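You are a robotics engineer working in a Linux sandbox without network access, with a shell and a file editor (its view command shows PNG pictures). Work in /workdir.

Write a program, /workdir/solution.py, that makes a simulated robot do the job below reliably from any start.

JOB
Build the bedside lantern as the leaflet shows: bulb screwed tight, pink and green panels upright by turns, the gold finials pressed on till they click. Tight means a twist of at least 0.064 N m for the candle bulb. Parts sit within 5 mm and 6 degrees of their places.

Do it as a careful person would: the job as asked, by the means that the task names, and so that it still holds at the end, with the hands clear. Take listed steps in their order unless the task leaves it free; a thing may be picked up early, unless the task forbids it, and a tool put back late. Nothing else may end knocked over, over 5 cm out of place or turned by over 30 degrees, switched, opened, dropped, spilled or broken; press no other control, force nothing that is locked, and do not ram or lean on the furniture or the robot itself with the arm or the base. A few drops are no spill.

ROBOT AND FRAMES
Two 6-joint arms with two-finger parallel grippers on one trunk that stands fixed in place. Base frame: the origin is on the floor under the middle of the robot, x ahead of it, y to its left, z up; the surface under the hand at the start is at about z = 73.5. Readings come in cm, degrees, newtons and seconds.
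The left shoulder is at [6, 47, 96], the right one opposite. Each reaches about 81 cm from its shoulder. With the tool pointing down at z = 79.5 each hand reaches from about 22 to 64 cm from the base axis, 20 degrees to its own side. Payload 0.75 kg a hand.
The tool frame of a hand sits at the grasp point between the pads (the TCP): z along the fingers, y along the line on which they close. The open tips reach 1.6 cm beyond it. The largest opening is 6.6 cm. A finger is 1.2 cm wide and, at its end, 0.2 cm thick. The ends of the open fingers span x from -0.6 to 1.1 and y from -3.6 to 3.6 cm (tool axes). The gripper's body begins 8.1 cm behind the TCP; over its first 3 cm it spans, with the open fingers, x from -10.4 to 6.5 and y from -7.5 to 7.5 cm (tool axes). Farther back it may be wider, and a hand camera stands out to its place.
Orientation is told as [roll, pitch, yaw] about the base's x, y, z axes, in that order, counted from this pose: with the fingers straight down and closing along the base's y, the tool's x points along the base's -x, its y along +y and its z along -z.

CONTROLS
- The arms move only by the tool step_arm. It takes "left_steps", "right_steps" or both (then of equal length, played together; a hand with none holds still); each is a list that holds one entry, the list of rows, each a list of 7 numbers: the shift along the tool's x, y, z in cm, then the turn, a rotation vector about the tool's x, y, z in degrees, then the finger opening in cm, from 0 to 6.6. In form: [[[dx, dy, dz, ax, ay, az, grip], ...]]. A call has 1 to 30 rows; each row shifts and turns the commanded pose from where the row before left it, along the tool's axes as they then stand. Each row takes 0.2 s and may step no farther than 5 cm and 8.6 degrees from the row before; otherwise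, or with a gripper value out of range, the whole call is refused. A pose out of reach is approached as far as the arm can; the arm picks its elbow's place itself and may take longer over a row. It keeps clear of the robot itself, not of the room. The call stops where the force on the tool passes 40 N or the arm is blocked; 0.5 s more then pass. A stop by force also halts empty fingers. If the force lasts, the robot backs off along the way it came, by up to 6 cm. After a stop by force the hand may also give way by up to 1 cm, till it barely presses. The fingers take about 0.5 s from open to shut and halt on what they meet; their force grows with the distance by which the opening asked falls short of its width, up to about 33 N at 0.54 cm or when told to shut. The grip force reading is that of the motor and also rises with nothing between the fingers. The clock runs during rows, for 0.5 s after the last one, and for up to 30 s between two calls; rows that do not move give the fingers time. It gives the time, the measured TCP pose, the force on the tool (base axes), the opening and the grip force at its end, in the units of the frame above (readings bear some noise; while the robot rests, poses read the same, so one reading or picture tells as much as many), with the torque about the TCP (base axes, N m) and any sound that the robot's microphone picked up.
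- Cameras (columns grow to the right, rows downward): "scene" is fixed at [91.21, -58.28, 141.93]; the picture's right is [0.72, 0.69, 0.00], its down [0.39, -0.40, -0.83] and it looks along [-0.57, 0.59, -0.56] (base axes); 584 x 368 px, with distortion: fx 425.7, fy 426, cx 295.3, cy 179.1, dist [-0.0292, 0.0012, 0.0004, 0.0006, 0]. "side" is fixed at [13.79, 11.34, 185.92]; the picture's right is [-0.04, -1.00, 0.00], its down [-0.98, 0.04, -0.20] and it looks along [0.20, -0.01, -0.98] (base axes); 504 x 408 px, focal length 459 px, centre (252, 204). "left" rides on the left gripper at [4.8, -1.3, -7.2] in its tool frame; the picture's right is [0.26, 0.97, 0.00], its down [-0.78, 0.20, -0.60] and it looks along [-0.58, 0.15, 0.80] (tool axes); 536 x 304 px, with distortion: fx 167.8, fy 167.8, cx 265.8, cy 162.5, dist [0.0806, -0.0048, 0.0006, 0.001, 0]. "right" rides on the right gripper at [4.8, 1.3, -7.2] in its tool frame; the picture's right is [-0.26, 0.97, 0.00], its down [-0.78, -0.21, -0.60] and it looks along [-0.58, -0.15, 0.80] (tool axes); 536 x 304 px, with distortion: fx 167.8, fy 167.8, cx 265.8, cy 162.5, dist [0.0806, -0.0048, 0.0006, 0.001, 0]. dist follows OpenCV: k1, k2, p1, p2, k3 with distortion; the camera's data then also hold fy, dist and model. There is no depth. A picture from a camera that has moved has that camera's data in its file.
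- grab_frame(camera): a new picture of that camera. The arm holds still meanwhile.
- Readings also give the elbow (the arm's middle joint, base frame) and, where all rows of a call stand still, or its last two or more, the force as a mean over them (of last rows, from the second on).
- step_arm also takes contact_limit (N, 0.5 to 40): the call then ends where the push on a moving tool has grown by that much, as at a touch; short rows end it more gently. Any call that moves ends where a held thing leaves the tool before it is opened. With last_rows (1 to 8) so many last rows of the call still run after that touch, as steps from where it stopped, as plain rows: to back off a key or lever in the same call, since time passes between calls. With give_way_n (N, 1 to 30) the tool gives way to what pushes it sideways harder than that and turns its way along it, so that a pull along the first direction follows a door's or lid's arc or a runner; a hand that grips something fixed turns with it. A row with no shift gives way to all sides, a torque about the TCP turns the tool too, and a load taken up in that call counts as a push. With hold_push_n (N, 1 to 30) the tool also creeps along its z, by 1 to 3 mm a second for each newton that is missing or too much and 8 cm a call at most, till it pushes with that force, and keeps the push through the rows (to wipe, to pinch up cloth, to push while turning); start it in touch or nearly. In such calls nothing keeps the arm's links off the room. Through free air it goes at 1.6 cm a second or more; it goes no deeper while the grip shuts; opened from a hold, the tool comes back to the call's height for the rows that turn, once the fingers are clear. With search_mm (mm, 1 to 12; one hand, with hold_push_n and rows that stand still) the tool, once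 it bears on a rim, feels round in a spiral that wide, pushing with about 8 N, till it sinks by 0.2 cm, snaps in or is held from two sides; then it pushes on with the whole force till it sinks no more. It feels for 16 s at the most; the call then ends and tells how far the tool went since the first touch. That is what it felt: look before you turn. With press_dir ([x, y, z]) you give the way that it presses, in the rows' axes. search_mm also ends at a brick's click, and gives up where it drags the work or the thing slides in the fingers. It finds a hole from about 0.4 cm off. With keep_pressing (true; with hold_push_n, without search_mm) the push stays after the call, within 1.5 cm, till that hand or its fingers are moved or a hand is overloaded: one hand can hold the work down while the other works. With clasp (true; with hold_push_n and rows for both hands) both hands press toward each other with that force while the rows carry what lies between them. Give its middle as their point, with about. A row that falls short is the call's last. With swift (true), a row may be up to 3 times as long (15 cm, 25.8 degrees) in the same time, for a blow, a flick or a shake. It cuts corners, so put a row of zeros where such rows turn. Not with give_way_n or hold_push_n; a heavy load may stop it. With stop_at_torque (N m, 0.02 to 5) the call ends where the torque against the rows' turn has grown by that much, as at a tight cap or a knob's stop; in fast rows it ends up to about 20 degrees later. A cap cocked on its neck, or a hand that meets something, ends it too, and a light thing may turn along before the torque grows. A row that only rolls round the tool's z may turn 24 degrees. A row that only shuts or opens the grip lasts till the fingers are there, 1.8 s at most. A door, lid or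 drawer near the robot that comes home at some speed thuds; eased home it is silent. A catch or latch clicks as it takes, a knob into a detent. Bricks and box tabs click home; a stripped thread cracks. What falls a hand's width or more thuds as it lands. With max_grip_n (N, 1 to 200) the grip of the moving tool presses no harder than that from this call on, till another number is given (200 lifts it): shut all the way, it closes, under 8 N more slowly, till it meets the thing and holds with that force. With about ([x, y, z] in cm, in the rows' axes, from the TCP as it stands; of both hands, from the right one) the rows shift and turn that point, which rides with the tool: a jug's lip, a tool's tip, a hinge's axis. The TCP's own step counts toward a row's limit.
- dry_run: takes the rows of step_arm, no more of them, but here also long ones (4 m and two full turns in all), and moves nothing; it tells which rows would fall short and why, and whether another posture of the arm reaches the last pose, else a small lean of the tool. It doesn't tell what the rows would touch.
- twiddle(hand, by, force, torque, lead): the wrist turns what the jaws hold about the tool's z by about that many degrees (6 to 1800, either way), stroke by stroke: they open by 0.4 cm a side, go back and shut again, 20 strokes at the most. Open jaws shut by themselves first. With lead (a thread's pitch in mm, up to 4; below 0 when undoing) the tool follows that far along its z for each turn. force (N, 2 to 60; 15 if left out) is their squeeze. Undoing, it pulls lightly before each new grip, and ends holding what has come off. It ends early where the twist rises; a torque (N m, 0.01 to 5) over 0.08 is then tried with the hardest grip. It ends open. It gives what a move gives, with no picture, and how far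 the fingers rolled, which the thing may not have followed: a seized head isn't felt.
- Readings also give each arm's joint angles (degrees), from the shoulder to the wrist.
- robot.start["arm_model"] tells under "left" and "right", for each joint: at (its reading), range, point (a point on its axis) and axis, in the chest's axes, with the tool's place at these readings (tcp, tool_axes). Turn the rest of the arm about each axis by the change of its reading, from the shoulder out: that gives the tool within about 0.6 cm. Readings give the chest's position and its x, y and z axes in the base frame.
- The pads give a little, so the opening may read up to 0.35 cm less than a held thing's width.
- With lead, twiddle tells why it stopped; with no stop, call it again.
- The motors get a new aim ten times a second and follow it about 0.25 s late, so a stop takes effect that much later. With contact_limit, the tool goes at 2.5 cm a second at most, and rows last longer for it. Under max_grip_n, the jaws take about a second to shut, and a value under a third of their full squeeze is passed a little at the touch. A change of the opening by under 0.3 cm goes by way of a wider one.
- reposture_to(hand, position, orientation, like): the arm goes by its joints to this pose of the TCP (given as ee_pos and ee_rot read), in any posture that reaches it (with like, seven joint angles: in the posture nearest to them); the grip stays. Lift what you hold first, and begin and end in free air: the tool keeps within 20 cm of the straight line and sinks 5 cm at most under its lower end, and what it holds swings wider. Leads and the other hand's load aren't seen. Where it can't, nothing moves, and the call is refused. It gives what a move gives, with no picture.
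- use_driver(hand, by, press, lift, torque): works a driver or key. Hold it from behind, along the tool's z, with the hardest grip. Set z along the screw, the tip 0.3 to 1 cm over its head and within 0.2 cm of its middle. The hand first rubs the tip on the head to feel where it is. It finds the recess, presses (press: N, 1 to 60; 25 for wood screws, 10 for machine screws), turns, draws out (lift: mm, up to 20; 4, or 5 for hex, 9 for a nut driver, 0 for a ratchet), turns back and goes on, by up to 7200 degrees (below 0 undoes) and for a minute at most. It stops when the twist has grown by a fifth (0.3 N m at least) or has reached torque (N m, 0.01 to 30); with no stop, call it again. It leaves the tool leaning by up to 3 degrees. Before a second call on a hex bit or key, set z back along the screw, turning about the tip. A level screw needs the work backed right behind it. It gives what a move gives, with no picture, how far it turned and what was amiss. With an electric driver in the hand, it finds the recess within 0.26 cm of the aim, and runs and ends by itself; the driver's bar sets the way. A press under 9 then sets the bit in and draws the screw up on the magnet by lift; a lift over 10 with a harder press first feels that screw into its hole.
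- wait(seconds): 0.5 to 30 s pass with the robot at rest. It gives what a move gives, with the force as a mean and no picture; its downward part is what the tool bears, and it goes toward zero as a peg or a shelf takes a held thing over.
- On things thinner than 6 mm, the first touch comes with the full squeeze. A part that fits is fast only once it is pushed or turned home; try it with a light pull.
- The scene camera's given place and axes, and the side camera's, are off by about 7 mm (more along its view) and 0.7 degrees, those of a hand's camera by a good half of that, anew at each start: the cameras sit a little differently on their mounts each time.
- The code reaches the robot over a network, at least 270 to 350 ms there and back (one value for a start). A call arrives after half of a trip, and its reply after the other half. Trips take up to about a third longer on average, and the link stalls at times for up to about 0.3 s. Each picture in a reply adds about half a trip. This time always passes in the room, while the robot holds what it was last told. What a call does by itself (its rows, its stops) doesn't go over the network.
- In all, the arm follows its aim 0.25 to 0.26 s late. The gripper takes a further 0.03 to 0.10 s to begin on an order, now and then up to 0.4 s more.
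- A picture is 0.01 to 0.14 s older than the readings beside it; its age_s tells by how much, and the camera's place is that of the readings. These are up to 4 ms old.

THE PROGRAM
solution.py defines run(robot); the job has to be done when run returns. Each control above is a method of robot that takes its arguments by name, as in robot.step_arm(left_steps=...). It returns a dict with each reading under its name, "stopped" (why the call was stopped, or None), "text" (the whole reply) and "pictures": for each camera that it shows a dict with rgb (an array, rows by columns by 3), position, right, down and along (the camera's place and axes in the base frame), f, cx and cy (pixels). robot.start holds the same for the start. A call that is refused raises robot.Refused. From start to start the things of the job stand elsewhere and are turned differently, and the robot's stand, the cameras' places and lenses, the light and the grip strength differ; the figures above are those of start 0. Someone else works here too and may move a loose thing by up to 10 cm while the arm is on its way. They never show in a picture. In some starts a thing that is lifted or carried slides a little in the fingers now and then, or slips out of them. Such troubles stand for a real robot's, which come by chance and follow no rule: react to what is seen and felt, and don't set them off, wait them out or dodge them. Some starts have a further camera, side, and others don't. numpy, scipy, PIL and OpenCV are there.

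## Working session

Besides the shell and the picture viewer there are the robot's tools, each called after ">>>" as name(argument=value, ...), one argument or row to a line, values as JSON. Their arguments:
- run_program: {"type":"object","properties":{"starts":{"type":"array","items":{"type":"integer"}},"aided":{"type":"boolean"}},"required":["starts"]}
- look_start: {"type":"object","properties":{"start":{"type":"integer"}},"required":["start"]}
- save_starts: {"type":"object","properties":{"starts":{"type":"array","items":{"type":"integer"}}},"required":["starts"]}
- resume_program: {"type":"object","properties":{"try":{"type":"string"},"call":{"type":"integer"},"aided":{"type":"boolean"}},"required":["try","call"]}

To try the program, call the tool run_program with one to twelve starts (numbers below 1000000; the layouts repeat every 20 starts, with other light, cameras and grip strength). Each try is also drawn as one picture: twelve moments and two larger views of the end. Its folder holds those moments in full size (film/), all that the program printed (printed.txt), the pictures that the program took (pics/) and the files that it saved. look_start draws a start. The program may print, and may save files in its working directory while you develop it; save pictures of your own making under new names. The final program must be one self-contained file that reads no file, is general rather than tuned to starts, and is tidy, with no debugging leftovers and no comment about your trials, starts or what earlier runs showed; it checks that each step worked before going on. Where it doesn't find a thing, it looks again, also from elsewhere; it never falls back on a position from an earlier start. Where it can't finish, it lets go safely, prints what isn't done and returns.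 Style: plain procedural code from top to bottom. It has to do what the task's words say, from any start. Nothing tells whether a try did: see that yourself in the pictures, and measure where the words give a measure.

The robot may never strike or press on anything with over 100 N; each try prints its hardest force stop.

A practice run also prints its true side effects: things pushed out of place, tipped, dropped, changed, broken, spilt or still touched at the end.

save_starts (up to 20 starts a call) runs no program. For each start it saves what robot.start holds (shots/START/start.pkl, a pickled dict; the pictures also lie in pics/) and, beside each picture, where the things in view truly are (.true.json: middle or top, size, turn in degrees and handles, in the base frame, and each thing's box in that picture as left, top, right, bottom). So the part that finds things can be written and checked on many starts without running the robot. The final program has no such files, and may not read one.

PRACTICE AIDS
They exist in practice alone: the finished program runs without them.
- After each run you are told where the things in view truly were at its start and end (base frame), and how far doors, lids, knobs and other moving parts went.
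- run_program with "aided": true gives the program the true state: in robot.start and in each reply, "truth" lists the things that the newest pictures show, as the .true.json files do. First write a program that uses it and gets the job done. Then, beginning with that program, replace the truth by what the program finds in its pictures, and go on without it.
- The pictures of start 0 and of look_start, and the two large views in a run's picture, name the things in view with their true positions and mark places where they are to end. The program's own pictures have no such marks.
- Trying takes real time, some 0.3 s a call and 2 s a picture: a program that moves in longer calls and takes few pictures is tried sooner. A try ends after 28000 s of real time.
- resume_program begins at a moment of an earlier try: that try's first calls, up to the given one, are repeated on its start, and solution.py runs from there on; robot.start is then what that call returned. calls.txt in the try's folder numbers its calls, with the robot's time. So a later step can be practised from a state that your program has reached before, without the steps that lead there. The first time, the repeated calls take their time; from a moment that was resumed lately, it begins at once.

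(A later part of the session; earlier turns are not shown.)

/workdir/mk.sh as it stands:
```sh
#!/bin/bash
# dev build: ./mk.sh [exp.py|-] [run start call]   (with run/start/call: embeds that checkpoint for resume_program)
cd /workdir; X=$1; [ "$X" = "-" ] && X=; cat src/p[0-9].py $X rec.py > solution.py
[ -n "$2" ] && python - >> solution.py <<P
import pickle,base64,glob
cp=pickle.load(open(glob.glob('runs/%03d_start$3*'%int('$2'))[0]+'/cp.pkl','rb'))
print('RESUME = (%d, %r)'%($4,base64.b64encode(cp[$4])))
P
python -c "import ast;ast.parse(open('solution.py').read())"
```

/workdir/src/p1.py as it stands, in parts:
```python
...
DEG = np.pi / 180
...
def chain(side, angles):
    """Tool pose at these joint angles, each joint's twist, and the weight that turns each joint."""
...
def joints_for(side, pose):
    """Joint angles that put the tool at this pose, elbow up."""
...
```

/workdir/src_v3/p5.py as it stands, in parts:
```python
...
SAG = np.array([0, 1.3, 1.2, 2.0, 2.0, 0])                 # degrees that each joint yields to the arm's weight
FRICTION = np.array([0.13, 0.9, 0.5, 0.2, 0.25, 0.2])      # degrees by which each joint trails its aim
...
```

```bash
cd /workdir && cat src/p6.py
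```

```text
# ---------------------------------------------------------------- choosing grasps

LIFT = shift(z=2.7)     # takes any part out of its seat
WIDTH = {"base": 2.68, "bulb": 3.54, "post": 1.4, "pink": 0.42, "green": 0.42, "crown": 2.3, "finial": 1.8}
DEPTH = {"base": 0.6, "bulb": 1.2, "post": 2.0, "pink": 1.4, "green": 1.4, "crown": 2.3, "finial": 1.2}
SYMMETRY = {"base": 20, "bulb": 20, "post": 20, "pink": 180, "green": 180, "crown": 60, "finial": 20}
GLASS_GRIP = 20


def grasps(height, beyond, tilts, turns=(0,)):
    """Tool poses in a part's frame: the pads meet its axis at this height, so far beyond the TCP."""
    return [shift(z=height) @ spin(angle) @ pitch(-tilt) @ DOWN @ shift(-0.1, 0, -beyond)
            for tilt in tilts for angle in turns]


GRASPS = {"base": grasps(4.5, 0.7, (0, 15, 28, 40)),
          "bulb": grasps(5.0, 0.5, (0, 15, 28, 40, 50)),
          "post": grasps(12, 0.7, (0, 10, 20, 30, 40)) + grasps(12, 1.3, (50, 60)),
          "pink": grasps(13, 0.7, (0, 10, -10, 20, -20, 28)),
          "green": grasps(13, 0.7, (0, 10, -10, 20, -20, 28)),
          "crown": grasps(3.2, 0.3, (0, 15, 28, 40), (0, 30)),
          "finial": grasps(1.15, 0.9, (0, 15, 28, 40)) + grasps(1.15, 1.2, (48, 58))}


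def kind_of(name):
    return name.split()[0]


def gape(kind):
    return WIDTH[kind] + 1.6


def strain(side, pose):
    """How awkward this pose is for an arm."""
    if not reachable(side, pose):
        return np.inf
    _, _, _, roll, bend, twist = joints_for(side, pose) / DEG
    return ((max(0, stretch(side, pose) - 56) / 4) ** 2 + (roll / 70) ** 2 + (twist / 200) ** 2
            + (max(0, 30 - bend) / 15) ** 2 + (8 * pose[2, 1]) ** 2)


def best_turn(side, kind, pose, grasp, cloud, bound=np.inf):
    """Of the turns that leave a part looking the same, the one that is easiest to handle at this pose.

    Gives the cost and the turn."""
    turns, best = turned(0, 360, SYMMETRY[kind]), (bound, None)
    strains = [max(strain(side, pose @ each @ grasp), strain(side, LIFT @ pose @ each @ grasp)) for each in turns]
    for k in np.argsort(strains):
        cost, hand = strains[k], pose @ turns[k] @ grasp
        if cost >= best[0] - 0.05:
            break
        room = clearance(side, hand, outfit(gape(kind)), cloud)
        cost += max(0, 1 - room) ** 2 + 20 * max(0, 0.15 - room) + 20 * max(0, TABLE_TOP + 0.2 - lowest(hand, outfit(0)))
        if cost < best[0]:
            cost += way_up(side, LIFT @ hand, outfit(WIDTH[kind], (kind, inverse(grasp))), cloud)[0]
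        if cost < best[0]:
            best = cost, turns[k]
    return best if best[1] is not None else (np.inf, None)


def seat_pose(seat):
    return pose_of(seat[0]) @ seat[1]


def offset_from(name, seat):
    """Where a part's foot is, seen from a seat, and by how many degrees it leans from it."""
    relative = inverse(seat_pose(seat)) @ pose_of(name)
    return relative[:3, 3], np.arccos(min(1, relative[2, 2])) / DEG


def occupant(seat):
    return next((name for name in bodies() if kind_of(name) in WIDTH and not carrier(name) and name != seat[0]
                 and length(offset_from(name, seat)[0] * [1, 1, 0.7]) < 1.4), None)


def best_move(kind, sources, seat, bound=12):
    """The easiest way to take one of the sources (name -> pose) to a seat: cost, side, name and grasp."""
    best, cloud = (bound, None, None, None), obstacles(occupant(seat), "base" * (kind == "base"))
    clouds = {name: obstacles(name) for name in sources}
    for grasp, side in itertools.product(GRASPS[kind], SIDES):
        cost = 1.5 * (1 + grasp[2, 2])
        near = [name for name, pose in sources.items() if length(pose[:3, 3] - SHOULDER[side]) < 82]
        if near and cost < best[0]:
            cost += best_turn(side, kind, seat_pose(seat), grasp, cloud, best[0] - cost)[0]
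        for name in near:
            if cost < best[0] - 0.05:
                more, each = best_turn(side, kind, sources[name], grasp, clouds[name], best[0] - cost)
                if each is not None:
                    best = cost + more, side, name, each @ grasp
    return best


def next_move(names, seat, relays):
    """Side, part, grasp and seat of the next move toward filling a seat, by way of a relay if need be."""
    kind, sources = kind_of(names[0]), {name: pose_of(name) for name in names}
    best = *best_move(kind, sources, seat), seat
    for relay in relays:
        if best[0] > 2.5:
            onward = 2 + best_move(kind, {"": seat_pose(relay)}, seat, best[0] - 2)[0]
            if onward < best[0]:
                cost, *move = best_move(kind, sources, relay, best[0] - onward)
                if move[0]:
                    best = onward + cost, *move, relay
    note("plan", best[0], best[1], best[2], "relay" * (best[4] is not seat), best[1] and np.arccos(-best[3][2, 2]) / DEG)
    if best[1] is None:
        raise Trouble(f"there is no way to bring the {names[0]} to its place")
    return best[1:]


def free_spots(margin, room, count, *ignored):
    """Seats on the mat, well apart, with this much room round them: those nearest to both arms."""
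    spots = np.array([[x, y, 0] for x in np.arange(margin - MAT_HALF[0], MAT_HALF[0] - margin, 1.5) for y in range(-30, 31)])
    world = apply(pose_of("mat"), spots)[:, :2]
    cloud = obstacles(*ignored)
    cost = np.maximum(*(length(world - SHOULDER[side][:2]) for side in SIDES))
    cost[KDTree(cloud[cloud[:, 2] < SAFE_HEIGHT, :2]).query(world)[0] < room] = np.inf
    seats = []
    while len(seats) < count and cost.min() < np.inf:
        seats.append(("mat", shift(*spots[np.argmin(cost)])))
        cost[length(spots - spots[np.argmin(cost)]) < 4] = np.inf
    return seats


# ---------------------------------------------------------------- picking and placing

NUDGES = [(0, 0), (0, 0), (0.2, 0), (-0.2, 0), (0, 0), (0, 0.25), (0, -0.25), (0.38, 0), (-0.38, 0),
          (0.2, 0.25), (-0.2, -0.25), (0.2, -0.25), (-0.2, 0.25)]


def doubt(name):
    """The spread by which a thing may have shifted unseen."""
    if carrier(name):
        return np.array([0.25, 0.04, 0.5, 0.4, 5, 1])
    return np.array([0.5, 0.5, 0.05, 0, 0, 8] if things[name]["parent"] in (None, "mat") else [0.15, 0.15, 0.4, 3, 3, 2])


def refit(name, pictures):
    """Fits a thing anew, as if it had shifted, and keeps the fit if it is clearly better.  Tells whether it is."""
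    saved, share = snapshot(), agreement([name], pictures)[1]
    loosen(name, doubt(name))
    for picture in pictures:
        learn_from(picture, [name])
    better = agreement([name], pictures)[1]
    note("again", name, share, better, known["mean"][things[name]["slot"]] - saved[0][things[name]["slot"]])
    if better < max(0.5, share + 0.12):
        go_back(saved)
    return better >= max(0.5, share + 0.12)


def inspect(robot, side, *names, free=True):
    """Looks, also with a hand that watches the base, and makes sure that things are where they are taken to be."""
    names = [name for name in names if name not in (None, "mat")]
    for name in names:
        loosen(name, doubt(name) * (0.03 if carrier(name) else 0.1))
    cameras = [OTHER[side]] * ("base" in names and arms[OTHER[side]]["watching"]) + [side]
    pictures = [look(robot, camera, free) for camera in cameras]
    note("inspect", *["%s %.0f/%.2f" % (name, *picture["match"].get(name, (0, 0))) for name in names for picture in pictures])
    for name in names:
        matches = np.array([picture["match"].get(name, (0, 0)) for picture in pictures])
        due, met = matches[:, 0].sum(), matches.prod(1).sum()
        if due < 8 or met > due * (0.8 if carrier(name) else 0.55) or (name == "bulb" and "base" in names):
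            continue
        if not refit(name, pictures) and not carrier(name) and met < 0.3 * due / (1 + known["faint"].count(name)):
            known["faint"].append(name)
            raise Trouble(f"the {name} isn't where it was")


def reach_for(robot, side, name, grasp):
    """Brings the open hand round a part."""
    kind = kind_of(name)
    parts = outfit(gape(kind))
    make_room(robot, OTHER[side], pose_of(name)[:3, 3])
    cross(robot, side, way_up(side, pose_of(name) @ grasp, parts, obstacles())[1][-1], gape(kind))
    inspect(robot, side, name)
    path = way_up(side, pose_of(name) @ grasp, parts, obstacles())[1]
    follow(robot, side, path[:1:-1] or path[-1:], 2.4)
    inspect(robot, side, name)
    for _ in range(3):
        follow(robot, side, [pose_of(name) @ grasp], 1.2)
        inspect(robot, side, name)
        miss = (inverse(pose_of(name) @ grasp) @ pose_of(side))[:3, 3]
        note("at", name, miss)
        if length(miss) < 0.25:
            break


def holding(side, kind):
    return max(0.1, WIDTH[kind] - 0.45) < arms[side]["opening"] < WIDTH[kind] + 0.3


def shut(robot, side, name):
    kind = kind_of(name)
    set_grip(robot, side, 0, max_grip_n=GLASS_GRIP if kind == "bulb" else 200)
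    note("opening", arms[side]["opening"])
    if not holding(side, kind):
        set_grip(robot, side, gape(kind))
        raise Trouble(f"the fingers missed the {name}")


def open_up(robot, side, kind):
    """Eases the push, then opens the fingers."""
    arm = arms[side]
    arm["way"] = np.zeros(6)
    rows = rows_to(side, command_for(side, arm["angles"]))
    arm["grip"] = gape(kind)
    play(robot, side, rows + [[0, 0, 0, 0, 0, 0, arm["grip"]]])


def check_load(robot, side, *others, free=True):
    name = arms[side]["held"]
    if not holding(side, kind_of(name)):
        raise Trouble(f"the {name} has slipped out of the fingers")
    inspect(robot, side, name, *others, free=free)


def pick(robot, side, name, grasp):
    """Grips a part and lifts it out of its seat.  The pads centre it and square it up between them."""
    kind, parent = kind_of(name), things[name]["parent"]
    reach_for(robot, side, name, grasp)
    shut(robot, side, name)
    arms[side].update(held=name, origin=(parent, inverse(pose_of(parent)) @ pose_of(name)))
    miss = inverse(pose_of(side)) @ pose_of(name) @ grasp
    held = shift(*miss[:3, 3] * [1, 0, 1]) @ turn(rotation_of(miss) * [0, 1, kind not in PANELS]) @ inverse(grasp)
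    spread = [0.08, 0.04, 0.08, 2, 2, 2] if kind == "crown" else [0.08, 0.04, 0.08, 0.4, 0.8, 0.5]
    declare(name, spread, kind, side, held, np.array([0, 0, 0.7]))
    follow(robot, side, [LIFT @ pose_of(side)], 1.2)
    check_load(robot, side)
    note("held", known["mean"][things[name]["slot"]])


def hand_at(side, target, height):
    """Tool pose that has the held part at this height over a target pose."""
    return shift(z=height) @ target @ inverse(load_of(side)[1])


def bring(robot, side, seat):
    """Carries the held part to just over a seat.  Gives the seat, turned as the part is."""
    name = arms[side]["held"]
    kind = kind_of(name)
    if seat[0] == "base":
        watch(robot, OTHER[side])
    else:
        make_room(robot, OTHER[side], seat_pose(seat)[:3, 3])
    for stage in range(2):
        load, cloud = load_of(side), obstacles()
        each = best_turn(side, kind, seat_pose(seat), inverse(load[1]), cloud)[1]
        if each is None:
            known["goal"] = arms[side]["origin"]
            raise Trouble(f"the {name} can't be brought to its place as it is held")
        path = way_up(side, hand_at(side, seat_pose(seat) @ each, LIFT[2, 3]), outfit(WIDTH[kind], load), cloud)[1]
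        if stage == 0 or abs(joints_for(side, path[-1]) - arms[side]["angles"]).max() > 10 * DEG:
            cross(robot, side, path[-1])
        if stage == 1:
            follow(robot, side, path[:1:-1] or path[-1:], 2.4)
        check_load(robot, side, seat[0])
    return seat[0], seat[1] @ each


def hover(robot, side, seat):
    """Brings the held part from above to just over a seat, and checks it there."""
    name = arms[side]["held"]
    height = DEPTH[kind_of(name)] + 0.6
    for _ in range(3):
        heights = [height + 0.8] * int(offset_from(name, seat)[0][2] < height + 0.4) + [height]
        follow(robot, side, [hand_at(side, seat_pose(seat), each) for each in heights], 0.9)
        check_load(robot, side, seat[0])
        foot, lean = offset_from(name, seat)
        note("hover", foot, lean, known["mean"][things[name]["slot"]])
        if length(foot[:2]) < 0.35 and foot[2] > height - 0.45:
            break


def lower(robot, side, seat):
    """Lowers the held part in short steps, so that it can only bear lightly on a rim.  Tells if it went in."""
    name = arms[side]["held"]
    kind = kind_of(name)
    for k, height in enumerate((DEPTH[kind] - 0.4, DEPTH[kind] - 1, -0.2)):
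        follow(robot, side, [hand_at(side, seat_pose(seat), height)], 0.5, k > 0)
        foot = offset_from(name, seat)[0]
        note("lower", height, foot, arms[side]["force"])
        if known["snapped"] or foot[2] > max(height + 0.27, DEPTH[kind] - 0.85):
            break
    return known["snapped"] or foot[2] < min(0.8, DEPTH[kind] - 0.5)


def press_home(robot, side):
    """Pushes the held finial on ever harder, till it snaps.  Tells whether it did."""
    for _ in range(4):
        if not known["snapped"]:
            play(robot, side, push_rows(side, 5, pose_of(arms[side]["held"])[:3, 3]))
            note("press", pose_of(arms[side]["held"])[:3, 3], arms[side]["force"])
    return known["snapped"]


def insert(robot, side, seat):
    """Sets the held part into a seat.  Whenever it lands on the rim, it is looked at and tried anew."""
    name = arms[side]["held"]
    for nudge in NUDGES:
        nudge = apply(spin(heading(pose_of(side)[:3, 1]) - 90), [*nudge, 0])
        nudged = seat[0], shift(*nudge @ pose_of(seat[0])[:3, :3]) @ seat[1]
        hover(robot, side, nudged)
        known["snapped"] = False
        if lower(robot, side, nudged) and (seat[0] != "crown" or press_home(robot, side)):
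            return
        loosen(name, doubt(name) * [0.2, 0.2, 0.15, 0.2, 0.25, 0.2])
    known["goal"] = arms[side]["origin"]
    raise Trouble(f"the {name} doesn't go into its place")


def let_go(robot, side, seat):
    """Leaves the held part resting in a seat."""
    name = arms[side]["held"]
    loose = seat[0] in (None, "mat")
    pose = shift(*(inverse(pose_of(seat[0])) @ pose_of(name) - seat[1])[:2, 3] * loose) @ seat[1]
    declare(name, [0.2, 0.2, 0.02, 0, 0, 2] if loose else [0.08, 0.08, 0.25, 1.5, 1.5, 1.5], kind_of(name), seat[0], pose)
    arms[side]["held"] = None
    open_up(robot, side, kind_of(name))


def place(robot, side, seat):
    name = arms[side]["held"]
    seat = bring(robot, side, seat)
    insert(robot, side, seat)
    let_go(robot, side, seat)
    if seat[0] == "crown" and known["snapped"]:
        known["done"].add(name)
    inspect(robot, side, name, seat[0], free=False)
    rise(robot, side)
    inspect(robot, side, name, seat[0])
    note("placed", name, *offset_from(name, seat))
```

```bash
cd /workdir && cat src/p7.py rec.py fake.py
```

```text
# ---------------------------------------------------------------- looking round

COUNTS = {"base": 1, "crown": 1, "post": 6, "green": 3, "pink": 3, "bulb": 1, "ring": 1, "finial": 6}
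NAMES = {kind: [f"{kind} {k + 1}" for k in range(count)] if count > 1 else [kind] for kind, count in COUNTS.items()}
HOLDERS = {"post": "cup", "pink": "stand", "green": "stand"}
SEATS = {"bulb": [("base", shift(z=4.2))], "post": [("base", corner @ shift(z=2)) for corner in CORNERS],
         "pink": [("base", slot @ shift(z=2)) for slot in SLOTS], "crown": [("base", shift(z=15.76))],
         "finial": [("crown", corner @ shift(z=1.08)) for corner in CORNERS]}
SEATS["green"] = SEATS["pink"]
VIEWS = {"right": [(-12, -48), (0, -44), (-13, -31), (-2, -26), (-8, -8), (7, -12)],
         "left": [(-16, 30), (-6, 35), (3, 28), (-16, 16), (-6, 19), (4, 10), (-4, 0)]}


def find_mat(robot):
    """Finds the mat that the kit lies on; if need be, looks again with the hands held higher."""
    pictures = robot.start["pictures"]
    for _ in range(3):
        for _, pose in proposals("mat", [prepare(pictures[camera], camera) for camera in pictures], turned(-15, 15.1, 1.5)):
            declare("mat", [1.5, 1.5, 0, 0, 0, 1.5], "mat", None, pose)
            return
        for side in SIDES:
            follow(robot, side, [leaned(side, shift(z=6) @ pose_of(side), pose_of(side)[:3, 3] - 300 * Z)])
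        pictures = {camera: robot.grab_frame(camera=camera)["pictures"][camera] for camera in pictures}
    raise Trouble("the kit wasn't found")


def missing():
    return [name for kind in WIDTH for name in NAMES[kind] if name not in things]


def free_seats(kind):
    return [seat for seat in SEATS.get(kind, []) if present(seat[0]) and not occupant(seat)]


def review(pictures):
    """Brings what is known up to date with these pictures: drops what has gone, and seeks what is missing."""
    angles = {side: arms[side]["angles"] for side in SIDES}
    for name in [name for names in NAMES.values() for name in names]:
        if present(name) and not carrier(name):
            due, share = agreement([name], pictures)
            if due > 12 and share < 0.45 * due / (due + 5):
                note("gone", name, due, share)
                del things[name]
    for _ in range(2):
        for kind, names in NAMES.items():
            wanted = [name for name in names if name not in things]
            if wanted:
                find(wanted, pictures, free_seats(kind))
            for name in filter(present, wanted):
                if kind in HOLDERS and f"holder of {name}" not in things:
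                    declare(f"holder of {name}", [0.1, 0.1, 0, 0, 0, 1], HOLDERS[kind], None, pose_of(name))
    for side in SIDES:
        set_angles(side, angles[side])
    note("missing", missing())


def take_views(robot, side, points, distance):
    park(robot, OTHER[side])
    pictures = []
    for point in points:
        cross(robot, side, view_of(side, point, distance), None if arms[side]["held"] else 6.6)
        pictures.append(look(robot, side))
    return pictures


def survey(robot, count):
    """Looks over the whole kit, each time from other places, and a second time if something is missing."""
    pictures = []
    for offset in (ring_of(4 * (count > 0), 0, 1, 137 * count), ring_of(4, 0, 1, 137 * count + 200)):
        for side, views in VIEWS.items():
            pictures += take_views(robot, side, apply(pose_of("mat"), [[x, y, 0] for x, y in views]) + offset, 38)
        review(pictures)
        if not missing():
            break


def look_round(robot, spot):
    """Looks closely at what is round a spot."""
    side = min(SIDES, key=lambda side: length(spot - SHOULDER[side]))
    points = np.array([[spot[0] + x, spot[1] + y, MAT_TOP] for x, y in ((-7, -9), (2, -8), (2, 8), (-7, 9))])
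    review(take_views(robot, side, points, 35))


# ---------------------------------------------------------------- the job

THREAD = 0.255      # cm that the bulb sinks in a turn
ROUNDS = 8


def farthest_first(seats, side):
    return sorted(seats, key=lambda seat: -length(seat_pose(seat)[:3, 3] - SHOULDER[side]))


def sits(kind, seat):
    """Whether a seat holds a part of this kind as it should."""
    name = occupant(seat)
    if name is None or kind_of(name) != kind or (kind == "finial" and name not in known["done"]):
        return False
    foot, lean = offset_from(name, seat)
    return length(foot[:2]) < 0.45 and foot[2] < 0.45 and lean < 5.5


def fill(robot, kind, seats):
    """Fills these seats, one after the other, with parts of a kind, and then looks whether all sit well."""
    if all(sits(kind, seat) for seat in seats):
        return
    for k, seat in enumerate(seats):
        for tries in itertools.count():
            if sits(kind, seat):
                break
            checkpoint()
            names = [name for name in filter(present, NAMES[kind])
                     if name not in map(occupant, seats[:k]) and name not in known["done"]]
            if not names or tries > 4:
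                raise Trouble(f"no {kind} could be put in its place")
            side = next((side for side in SIDES if arms[side]["held"]), None)
            if side is None:
                relays = free_spots(2, 6, 5) if kind == "finial" else free_seats(kind)
                relays = [relay for relay in relays if relay is not seat]
                side, name, grasp, known["goal"] = next_move([occupant(seat)] if occupant(seat) else names, seat, relays)
                pick(robot, side, name, grasp)
            place(robot, side, known["goal"])
    if kind != "bulb":
        look_round(robot, seat_pose(SEATS["bulb"][0])[:3, 3])
    note("sits", [(occupant(seat), *offset_from(occupant(seat), seat)) for seat in seats if occupant(seat)])
    if not all(sits(kind, seat) for seat in seats):
        raise Trouble(f"a {kind} doesn't sit as it should")


def put_back(robot):
    """Sets what the hands hold back where it came from."""
    for side in SIDES:
        if arms[side]["held"]:
            place(robot, side, arms[side]["origin"])


def draw_base_near(robot):
    """Slides the empty base to where both arms can work on it, if it stands far off."""
    def remoteness(pose):
        return max(length(pose[:2, 3] - SHOULDER[side][:2]) + 6 * (side == "left") for side in SIDES)
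    spots = free_spots(9.5, 11.5, 1, "base")
    if len(family("base")) > 1 or not spots or remoteness(pose_of("base")) < max(69, remoteness(seat_pose(spots[0])) + 2):
        return
    put_back(robot)
    side, _, grasp, goal = next_move(["base"], spots[0], [])
    reach_for(robot, side, "base", grasp)
    shut(robot, side, "base")
    start, way = pose_of(side), (seat_pose(goal) - pose_of("base"))[:3, 3] * [1, 1, 0]
    follow(robot, side, [shift(*way * k / 4) @ start for k in range(1, 5)], 0.6)
    things["base"]["pivot"] = things["base"]["pivot"] + (pose_of(side) - start)[:3, 3] * [1, 1, 0]
    loosen("base", doubt("base"))
    open_up(robot, side, "base")
    inspect(robot, side, "base", free=False)
    rise(robot, side)
    inspect(robot, side, "base")
    note("drawn", pose_of("base")[:3, 3], seat_pose(goal)[:3, 3])


def stroke(robot, side):
    """Turns the gripped bulb on, pressing it lightly, till the twist rises.  Gives the degrees turned."""
    arm = arms[side]
    play(robot, side, push_rows(side, 5, pose_of(side)[:3, 3]))
    before, step = arm["angles"][5], shift(z=THREAD * 8 / 360) @ spin(8)
    rows = [row for _ in range(30) for row in rows_to(side, arm["command"] @ step)]
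    reply = call(robot, "step_arm", **{side + "_steps": [rows]}, stop_at_torque=0.1)
    if reply["stopped"]:
        resume_control(robot, side)
    note("stroke", (arm["angles"][5] - before) / DEG, reply[side + "_moment"], arm["force"], arm["opening"])
    return (arm["angles"][5] - before) / DEG * SIGN[side]


def tighten(robot):
    """Screws the bulb in, stroke by stroke, till it has sunk and twice won't turn on."""
    checkpoint()
    side = min(SIDES, key=lambda side: length(pose_of("base")[:3, 3] - SHOULDER[side]))
    seat, stops = SEATS["bulb"][0], 0

    def start_pose():
        axis = apply(seat_pose(seat), [0, 0, offset_from("bulb", seat)[0][2] + 5.5])
        return leaned(side, hand_over(side, axis, 0, 120), axis)

    reach_for(robot, side, "bulb", inverse(pose_of("bulb")) @ start_pose())
    for _ in range(12):
        shut(robot, side, "bulb")
        degrees = stroke(robot, side)
        open_up(robot, side, "bulb")
        things["bulb"]["pivot"] = things["bulb"]["pivot"] - Z * THREAD * degrees / 360
        loosen("base", [0.2, 0.2, 0, 0, 0, 8])
        follow(robot, side, [start_pose()], 3.6)
        inspect(robot, side, "bulb", "base")
        stops = stops + 1 if degrees < (200 if stops == 0 else 60) else 0
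        note("bulb", *offset_from("bulb", seat), pose_of("base")[:2, 3], heading(pose_of("base")[:3, 0]))
        if stops >= 2 and offset_from("bulb", seat)[0][2] < -0.5:
            known["done"].add("bulb")
            rise(robot, side)
            return
        follow(robot, side, [start_pose()], 1.2)
    raise Trouble("the bulb doesn't get tight")


def panel_seats(kind):
    """Every other slot: pink begins with the slot that is hardest to reach."""
    farthest = farthest_first(SEATS[kind], "left")[0]
    first = known.setdefault("first slot", [seat is farthest for seat in SEATS[kind]].index(True))
    return farthest_first(SEATS[kind][(first + PANELS.index(kind)) % 2::2], "left")


def build(robot):
    """Takes the leaflet's steps in their order, passing over what is done."""
    if not present("base"):
        raise Trouble("the base wasn't found")
    if "bulb" not in known["done"]:
        draw_base_near(robot)
        fill(robot, "bulb", SEATS["bulb"])
        tighten(robot)
    if "crown" not in known["done"]:
        fill(robot, "post", farthest_first(SEATS["post"], "left"))
        for kind in PANELS:
            fill(robot, kind, panel_seats(kind))
        fill(robot, "crown", SEATS["crown"])
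        known["done"].add("crown")
    if not present("crown"):
        raise Trouble("the crown isn't to be seen")
    fill(robot, "finial", farthest_first(SEATS["finial"], "right"))


def draw_back(robot):
    """Takes the hands up, clear of everything, and forgets what has slipped out of them."""
    for side in SIDES:
        name = arms[side]["held"]
        if name and not holding(side, kind_of(name)):
            arms[side]["held"] = None
            del things[name]
        elif not name and arms[side]["grip"] == 0:
            set_grip(robot, side, min(6.6, arms[side]["opening"] + 1.6))
        rise(robot, side)


def recover(robot, count):
    """After a trouble: finds out anew where things are."""
    spot = pose_of(known["busy"])[:3, 3]
    draw_back(robot)
    look_round(robot, spot)
    if missing():
        survey(robot, count)
    for side in SIDES:
        if arms[side]["held"]:
            loosen(arms[side]["held"], 0.3 * doubt(arms[side]["held"]))


def wind_up(robot):
    """Sets down what is still held, and takes the hands clear."""
    try:
        draw_back(robot)
        put_back(robot)
    except Trouble as trouble:
        print(f"While setting a part down: {trouble}.")
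    for side in SIDES:
        try:
            if arms[side]["held"]:
                follow(robot, side, [shift(z=MAT_TOP - lowest(pose_of(side), outfit(0, load_of(side)))) @ pose_of(side)], 0.6)
                let_go(robot, side, (None, pose_of(arms[side]["held"])))
            park(robot, side)
        except Trouble as trouble:
            print(f"While taking the {side} hand clear: {trouble}.")


def not_done():
    """The steps of the job that aren't known to be done."""
    steps = ["bulb"] * ("bulb" not in known["done"])
    for kind in ("post", *PANELS, "crown", "finial"):
        if sum(present(seat[0]) and sits(kind, seat) for seat in SEATS[kind]) < COUNTS[kind]:
            steps.append(kind)
    return steps


def run(robot):
    set_up(robot.start)
    for count in range(ROUNDS):
        try:
            if "mat" not in things:
                for side in SIDES:
                    resume_control(robot, side)
                find_mat(robot)
                survey(robot, 0)
            else:
                recover(robot, count)
            build(robot)
            break
        except Trouble as trouble:
            note("TROUBLE", trouble)
            print(f"Trouble: {trouble}.")
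    if "mat" in things:
        wind_up(robot)
    print("Not done: " + ", ".join(not_done()) + "." if not_done() else "The lantern is built.")


import pickle, time, copy, traceback, base64, zlib
LOG = []
_CP = {}
def _strip(reply):
    out = dict(reply)
    if "pictures" in out:
        out["pictures"] = {k: {**p, "rgb": cv2.imencode(".png", p["rgb"], [cv2.IMWRITE_PNG_COMPRESSION, 1])[1]} for k, p in out["pictures"].items()}
    return out
def _snap():
    return dict(mean=known["mean"].copy(), sd=np.sqrt(abs(np.diag(known["cov"]))), things=copy.deepcopy(things), arms=copy.deepcopy(arms))
def note(*a):
    with np.printoptions(precision=2, suppress=True, linewidth=200):
        line = "[%d %.0fs] " % (len(LOG) - 1, _T[0]) + " ".join(("%.2f" % x) if isinstance(x, (float, np.floating)) else str(x) for x in a)
    with open("notes.txt", "a") as f: f.write(line + "\n")
_T = [0]
def checkpoint():
    _CP[len(LOG) - 1] = zlib.compress(pickle.dumps((known, things, arms)))
    note("CHECKPOINT")
class Spy:
    def __init__(self, robot):
        self._r = robot; self.start = robot.start; self.Refused = robot.Refused
        LOG.append(dict(name="start", kw={}, out=_strip(robot.start)))
    def __getattr__(self, name):
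        def f(**kw):
            pre = copy.deepcopy(arms)
            try: out = getattr(self._r, name)(**kw)
            except self._r.Refused as e:
                note("REFUSED", name, e); raise
            LOG.append(dict(name=name, kw=kw, out=_strip(out), arms=pre))
            _T[0] = out.get("time", _T[0])
            odd = [l for l in out.get("text", "").split("\n") if not l.startswith(("left_", "right_", "chest", "time", "left joints", "right joints"))] if name != "grab_frame" else []
            if odd: note(name, odd)
            return out
        return f
_look = look
def look(robot, side, *a, **k):
    before = known["mean"].copy()
    picture = _look(robot, side, *a, **k)
    LOG[-1]["snaps"] = {side: dict(_snap(), before=before, match=picture.get("match"))}
    return picture
_run = run
def run(robot):
    t = time.process_time()
    try:
        robot = Spy(robot)
        if "RESUME" in globals():
            LOG.extend([dict(name="", kw={}, out={})] * RESUME[0])
            kn, th, ar = pickle.loads(zlib.decompress(base64.b64decode(RESUME[1])))
            things.update(th); arms.update(ar); known.update(kn)
            globals().get("experiment", build)(robot)
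        else: _run(robot)
    except Exception:
        note(traceback.format_exc()); print(traceback.format_exc()[-200:])
    finally:
        note("cpu", time.process_time() - t)
        pickle.dump(LOG, open("log.pkl", "wb"))
        pickle.dump(_CP, open("cp.pkl", "wb"))
# kinematic dry run of the whole job on a layout's truth
from dev import *
import dev
class Fake:
    class Refused(Exception): pass
    def __init__(s,n):
        s.start=load(n); s.q={k:joints_for(k,read_pose(s.start,k)) for k in SIDES}; s.cmd={k:read_pose(s.start,k) for k in SIDES}; s.op={k:6.6 for k in SIDES}; s.t=0; s.turned=0; s.n=0; s.room=2
    def reply(s,stopped=None,text=''):
        r=dict(stopped=stopped,text=text,time=s.t); s.n+=1
        for k in SIDES:
            T=chain(k,s.q[k])[0]; r[k+'_ee_pos']=T[:3,3]; r[k+'_ee_rot']=Rotation.from_matrix((T@DOWN)[:3,:3]).as_euler('xyz',degrees=True)
            r[k+'_opening']=s.op[k]; r[k+'_contact_force']=[0,0,0]; r[k+'_moment']=[0,0,0]
        return r
    def settle(s,k):
        c=joints_for(k,s.cmd[k]); c=c+SAG*chain(k,c)[2]*DEG; s.q[k]=np.clip(s.q[k],c-FRICTION*DEG,c+FRICTION*DEG)
    def step_arm(s,**kw):
        k='left' if 'left_steps' in kw else 'right'; text=''; stopped=None
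        rows=kw[k+'_steps'][0]; assert len(rows)<=30; s.t+=1+.2*len(rows)
        for r in rows:
            assert length(np.array(r[:3]))<=5 and length(np.array(r[3:6]))<=8.6
            s.cmd[k]=s.cmd[k]@shift(*r[:3])@turn(np.array(r[3:6])*DEG)
            if len(rows)>1: s.settle(k)
            if stretch(k,s.cmd[k])>60.55: text='out of reach'
            q=joints_for(k,s.cmd[k])
            if (q<LIMITS[0]-3*DEG).any() or (q>LIMITS[1]+3*DEG).any(): print('   limit',k,q/DEG,s.cmd[k][:3,3],[f.name for f in __import__('traceback').extract_stack()[1:-3]])
            if 'stop_at_torque' in kw:
                s.turned+=8
                if s.turned>1080: stopped='torque'; break
            if r[6]==0 and s.op[k]>0 and not arms[k]['held']:
                T=chain(k,s.q[k])[0]; n=min([n for n in bodies() if kind_of(n) in WIDTH],key=lambda n:min(length((pose_of(n)@g)[:3,3]-T[:3,3]) for g in GRASPS[kind_of(n)])); s.op[k]=WIDTH[kind_of(n)]-.1
            elif r[6]>0: s.op[k]=r[6]
            if arms[k]['held'] and 'finial' in arms[k]['held'] and len(rows)==1: text='click'
            if len(rows)>6 and 'stop_at_torque' not in kw:
                T=chain(k,s.q[k])[0]; c=clearance(k,T,outfit(s.op[k]),s.cloud())
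                if c<0.0: print('   touch',k,'%.2f'%c,T[:3,3],arms[k]['held'])
        return s.reply(stopped,text)
    def cloud(s):
        if getattr(s,'cn',None)!=s.n: s.cn=s.n; s.c=obstacles()
        return s.c
    def reposture_to(s,hand,position,orientation,like):
        s.cmd[hand]=read_pose({hand+'_ee_pos':position,hand+'_ee_rot':orientation},hand); s.settle(hand); return s.reply()
def fake_look(robot,side,free=True):
    arms[side]['aim']=None; robot.t+=.5; return {'match':{}}
dev.look=fake_look
dev.review=lambda p:None
def setup(n):
    robot=Fake(n); set_up(robot.start); find_mat(robot); M=pose_of('mat'); c={}
    for t in truth(n):
        k=KIND[t['name']]; c[k]=c.get(k,0)+1; name=NAMES[k][c[k]-1]; P=shift(*t['centre'][:2],MAT_TOP)@spin(t['yaw'])
        if k!='finial': declare(name,[0]*6,k,None,P)
        if k in HOLDERS: declare('holder of '+name,[0]*6,HOLDERS[k],None,P)
    B=pose_of('base')[:3,3]; b=apply(M,[9,-11,0])
    declare('bulb',[0]*6,'bulb',None,shift(*b)); declare('ring',[0]*6,'ring',None,M@shift(14,-5))
    for k,(x,y) in enumerate([(3.5,-38.5),(-7.5,-35.5),(-7.4,-43.6),(-18,-50.6),(-13,-35.6),(-3.2,-46.2)]):
        declare(f'finial {k+1}',[0]*6,'finial',None,M@shift(x,y)@(shift(z=-.25)@lying(1.1,.85)[18] if (k==5 and n in(0,7,10,11)) or (k==2 and n==7) else np.eye(4)))
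    for k in SIDES: resume_control(robot,k)
    return robot
if __name__=='__main__':
  for n in map(int,sys.argv[1:]):
    robot=setup(n); plans=[]; t=time.time()
    dev.note=lambda *a: plans.append('%s%s%s%.0f/%.1f'%((a[2] or '-')[0].upper(),(a[3] or '--')[:2],a[4][:1].upper(),a[5] or 0,a[1])) if a[0]=='plan' else None
    print(n,'base',pose_of('base')[:2,3],[round(length(pose_of('base')[:2,3]-SHOULDER[k][:2])) for k in SIDES])
    try: survey(robot,0); survey(robot,1); build(robot); wind_up(robot); print(not_done())
    except Trouble as e: print('   TROUBLE',e)
    print('   ',' '.join(plans),'| %.0f s %d calls cpu %.0f'%(robot.t,robot.n,time.time()-t),flush=True)
```

```bash
cd /workdir && python - <<'P'
s=open('fake.py').read()
s=s.replace("c=joints_for(k,s.cmd[k]); c=c+SAG*chain(k,c)[2]*DEG; s.q[k]=np.clip(s.q[k],c-FRICTION*DEG,c+FRICTION*DEG)",
"c=joints_for(k,s.cmd[k]); L=chain(k,c)[2]; c=c+SAG*L*DEG; F=(FRICTION+DRAG*abs(L))*DEG; s.q[k]=np.clip(s.q[k],c-F,c+F)")
s=s.replace("text='click'","text='heard: snap'")
open('fake.py','w').write(s)
P
cat dev.py | head -40; timeout 550 python fake.py 0 7 8 & timeout 550 python fake.py 3 18 12; wait
```

```text
import sys,time
from util import load,truth,log,pic,sheet,save,up,gam,ortho,virt
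import pickle,glob
for f in sorted(glob.glob('/workdir/src/p[0-9].py')): exec(compile(open(f).read(),f,'exec'))
np.set_printoptions(precision=2,suppress=True,linewidth=190)
KIND={'lantern base':'base','lantern post':'post','plum blossom panel':'pink','bamboo panel':'green','gold finial':'finial','lantern crown':'crown'}
def overlay(picture,camera,k=2,box=None,g=.65,names=None):
    names=names or bodies(); e=outlines(picture,pose_of(camera),names)
    eye,world,outward,rows=place_edges(e,names,camera)
    im=gam(up(picture['rgb'],k),g).copy()
    if len(world):
        off,found=seek_edges(picture,eye,world,outward,e,np.full(len(world),2.5))
        for u,o,f in zip(project(picture,eye,world)[0],off,found):
            col=(0,255,0) if f and abs(o)<.6 else (255,255,0) if f and o>0 else (0,200,255) if f else (255,0,255)
            cv2.circle(im,(int((u[0]+.5)*k*8-4),int((u[1]+.5)*k*8-4)),6,col,-1,cv2.LINE_AA,3)
    return im if box is None else im[box[1]*k:box[3]*k,box[0]*k:box[2]*k]
def from_truth(s,sp=.05):
    n={}
    for t in truth(s):
        k=KIND[t['name']]; n[k]=n.get(k,0)+1; name=k if k in('base','crown') else f'{k} {n[k]}'
        yaw=t['yaw']+(0 if k in('base','crown') else 0)
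        P=shift(*t['centre'][:2],t['foot_top_z'][0])@spin(yaw)
        declare(name,[sp,sp,0,0,0,.7 if k not in('post','finial') else 0],k,None,P)
        if k=='post': declare(f'cup {n[k]}',[sp,sp,0,0,0,0],'cup',None,P)
        if k in('pink','green'): declare(f'stand {k} {n[k]}',[sp,sp,0,0,0,.7],'stand',None,P)
def at_picture(side,picture):
    T=camera_pose(picture)@inverse(things[side+' camera']['pose']); set_angles(side,joints_for(side,T))
def st(n): return known['mean'][things[n]['slot']]
def sd(n): return np.sqrt(np.diag(known['cov']))[things[n]['slot']]
def restore(f='t1.pkl'):
    P,th,cov=pickle.load(open(f,'rb')); set_up(log('003')[0][2]); things.update(th); known['cov']=cov; return P
def goto(P,i):
    m,a,side,p,rep=P[i]; take_readings(rep); known['mean']=m.copy(); arms[side]['angles']=a; return side,p
def zoom(p,camera,at,size=6,px=500,names=None,upv=Z,dots=True,g=.6):
    eye=pose_of(camera); at=np.array(at,float); a=at-eye[:3,3]; D=length(a); a=a/D; r=unit(np.cross(a,upv)); dn=np.cross(a,r)
    U,V=np.meshgrid(*[(np.arange(px)-px/2+.5)/px*size]*2)
    im=gam(sample(p['rgb'],project(p,eye,at+U[...,None]*r+V[...,None]*dn)[0]),g).copy()
    if dots:
        names=names or bodies(); e=outlines(p,eye,names); _,W,O,_=place_edges(e,names,camera); W=W-eye[:3,3]; W=W/(W@a)[:,None]*D
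        for w in W:
0 base [39.   9.4] [50, 65]
[]
    Rbu28/0.2 Lpo10/0.1 Lpo10/0.1 Lpo0/0.1 Lpo0/0.1 Lpo0/0.1 Lpo0/0.1 Lpi10/1.4 Lpi0/0.8 Lpi0/0.8 Lgr0/0.9 Lgr0/0.9 Lgr0/1.0 Lcr40/1.2 Rfi48/2.1 Rfi48/2.2 Rfi40/1.6 Rfi40/1.6 Rfi15/1.6 Rfi48/2.4 | 1140 s 403 calls cpu 20
3 base [37.5  0. ] [57, 57]
[]
    Rbu15/0.1 Lpo30/0.5 Lpo20/0.6 Lpo10/0.1 Lpo10/0.1 Lpo0/0.1 Lpo0/0.1 LpiR0/4.1 Rpi0/1.3 Lpi0/0.7 Lpi0/0.8 Lgr20/1.3 Lgr20/1.2 Lgr0/0.9 Rcr15/0.5 Rfi28/1.5 Rfi28/1.5 Rfi15/1.3 Rfi15/1.4 Rfi0/0.8 Rfi0/1.3 | 1169 s 416 calls cpu 28
7 base [37.9 -0.7] [57, 56]
[]
    Rbu15/0.1 Rpo30/0.5 Lpo30/0.5 Lpo10/0.2 Lpo10/0.1 Lpo0/0.1 Lpo0/0.1 LpiR0/4.1 Rpi0/1.3 Lpi0/0.9 Lpi0/0.8 Lgr20/1.5 Lgr20/1.2 Lgr0/0.9 Rcr15/0.5 Rfi28/1.5 Rfi28/1.5 Rfi15/1.4 Rfi15/1.5 Rfi48/2.0 Rfi48/2.1 | 1186 s 417 calls cpu 27
18 base [39.6 -0.1] [58, 58]
[]
    Rbu15/0.1 Lpo30/0.6 Rpo30/0.6 Lpo20/0.2 Lpo10/0.1 Lpo0/0.1 Lpo0/0.1 Lpi28/1.8 Lpi20/1.1 Lpi0/0.9 LgrR0/4.1 Rgr10/1.3 Lgr10/0.9 Lgr0/0.8 Rcr15/0.5 Rfi28/1.7 Rfi40/1.7 Rfi15/1.4 Rfi15/1.4 Rfi0/0.8 Rfi0/1.4 | 1190 s 421 calls cpu 21
12 base [38.   5.3] [53, 61]
[]
    Rbu15/0.2 Lpo20/0.2 Lpo20/0.2 Lpo0/0.1 Lpo0/0.1 Lpo0/0.1 Lpo0/0.1 LpiR0/4.2 Rpi20/1.4 Lpi0/0.8 Lpi0/0.8 Lgr10/1.0 Lgr10/1.0 Lgr0/1.0 Rcr28/1.0 Rfi48/1.7 Rfi40/1.8 Rfi40/1.6 Rfi28/1.7 Rfi0/1.1 Rfi0/1.6 | 1180 s 417 calls cpu 24
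8 base [48.9 -4.9] [67, 60]
   touch right -0.12 [48.65 -4.87 79.6 ] None
   touch right -0.33 [48.29 -4.7  79.6 ] None
   touch right -0.29 [47.75 -4.44 79.6 ] None
   touch right -0.26 [47.21 -4.19 79.6 ] None
   touch right -0.31 [46.68 -3.93 79.6 ] None
   touch right -0.17 [46.14 -3.68 79.6 ] None
   touch right -0.01 [44.52 -2.92 79.6 ] None
[]
    Rba15/0.1 Rbu15/0.1 Rpo30/0.4 Lpo30/0.7 Lpo30/0.3 Lpo20/0.2 Lpo10/0.1 Lpo0/0.1 LpiR20/4.4 Rpi0/1.4 Lpi28/1.4 Lpi0/1.1 LgrR20/4.6 Rgr20/1.6 Lgr20/1.0 Lgr10/1.0 Rcr15/0.5 Rfi40/1.4 Rfi28/1.4 Rfi28/1.6 Rfi15/1.1 Rfi0/0.8 Rfi0/0.9 | 1249 s 443 calls cpu 27
```

```bash
cd /workdir && cp -r src src_v4 && ./mk.sh -
```

```text
(no output)
```

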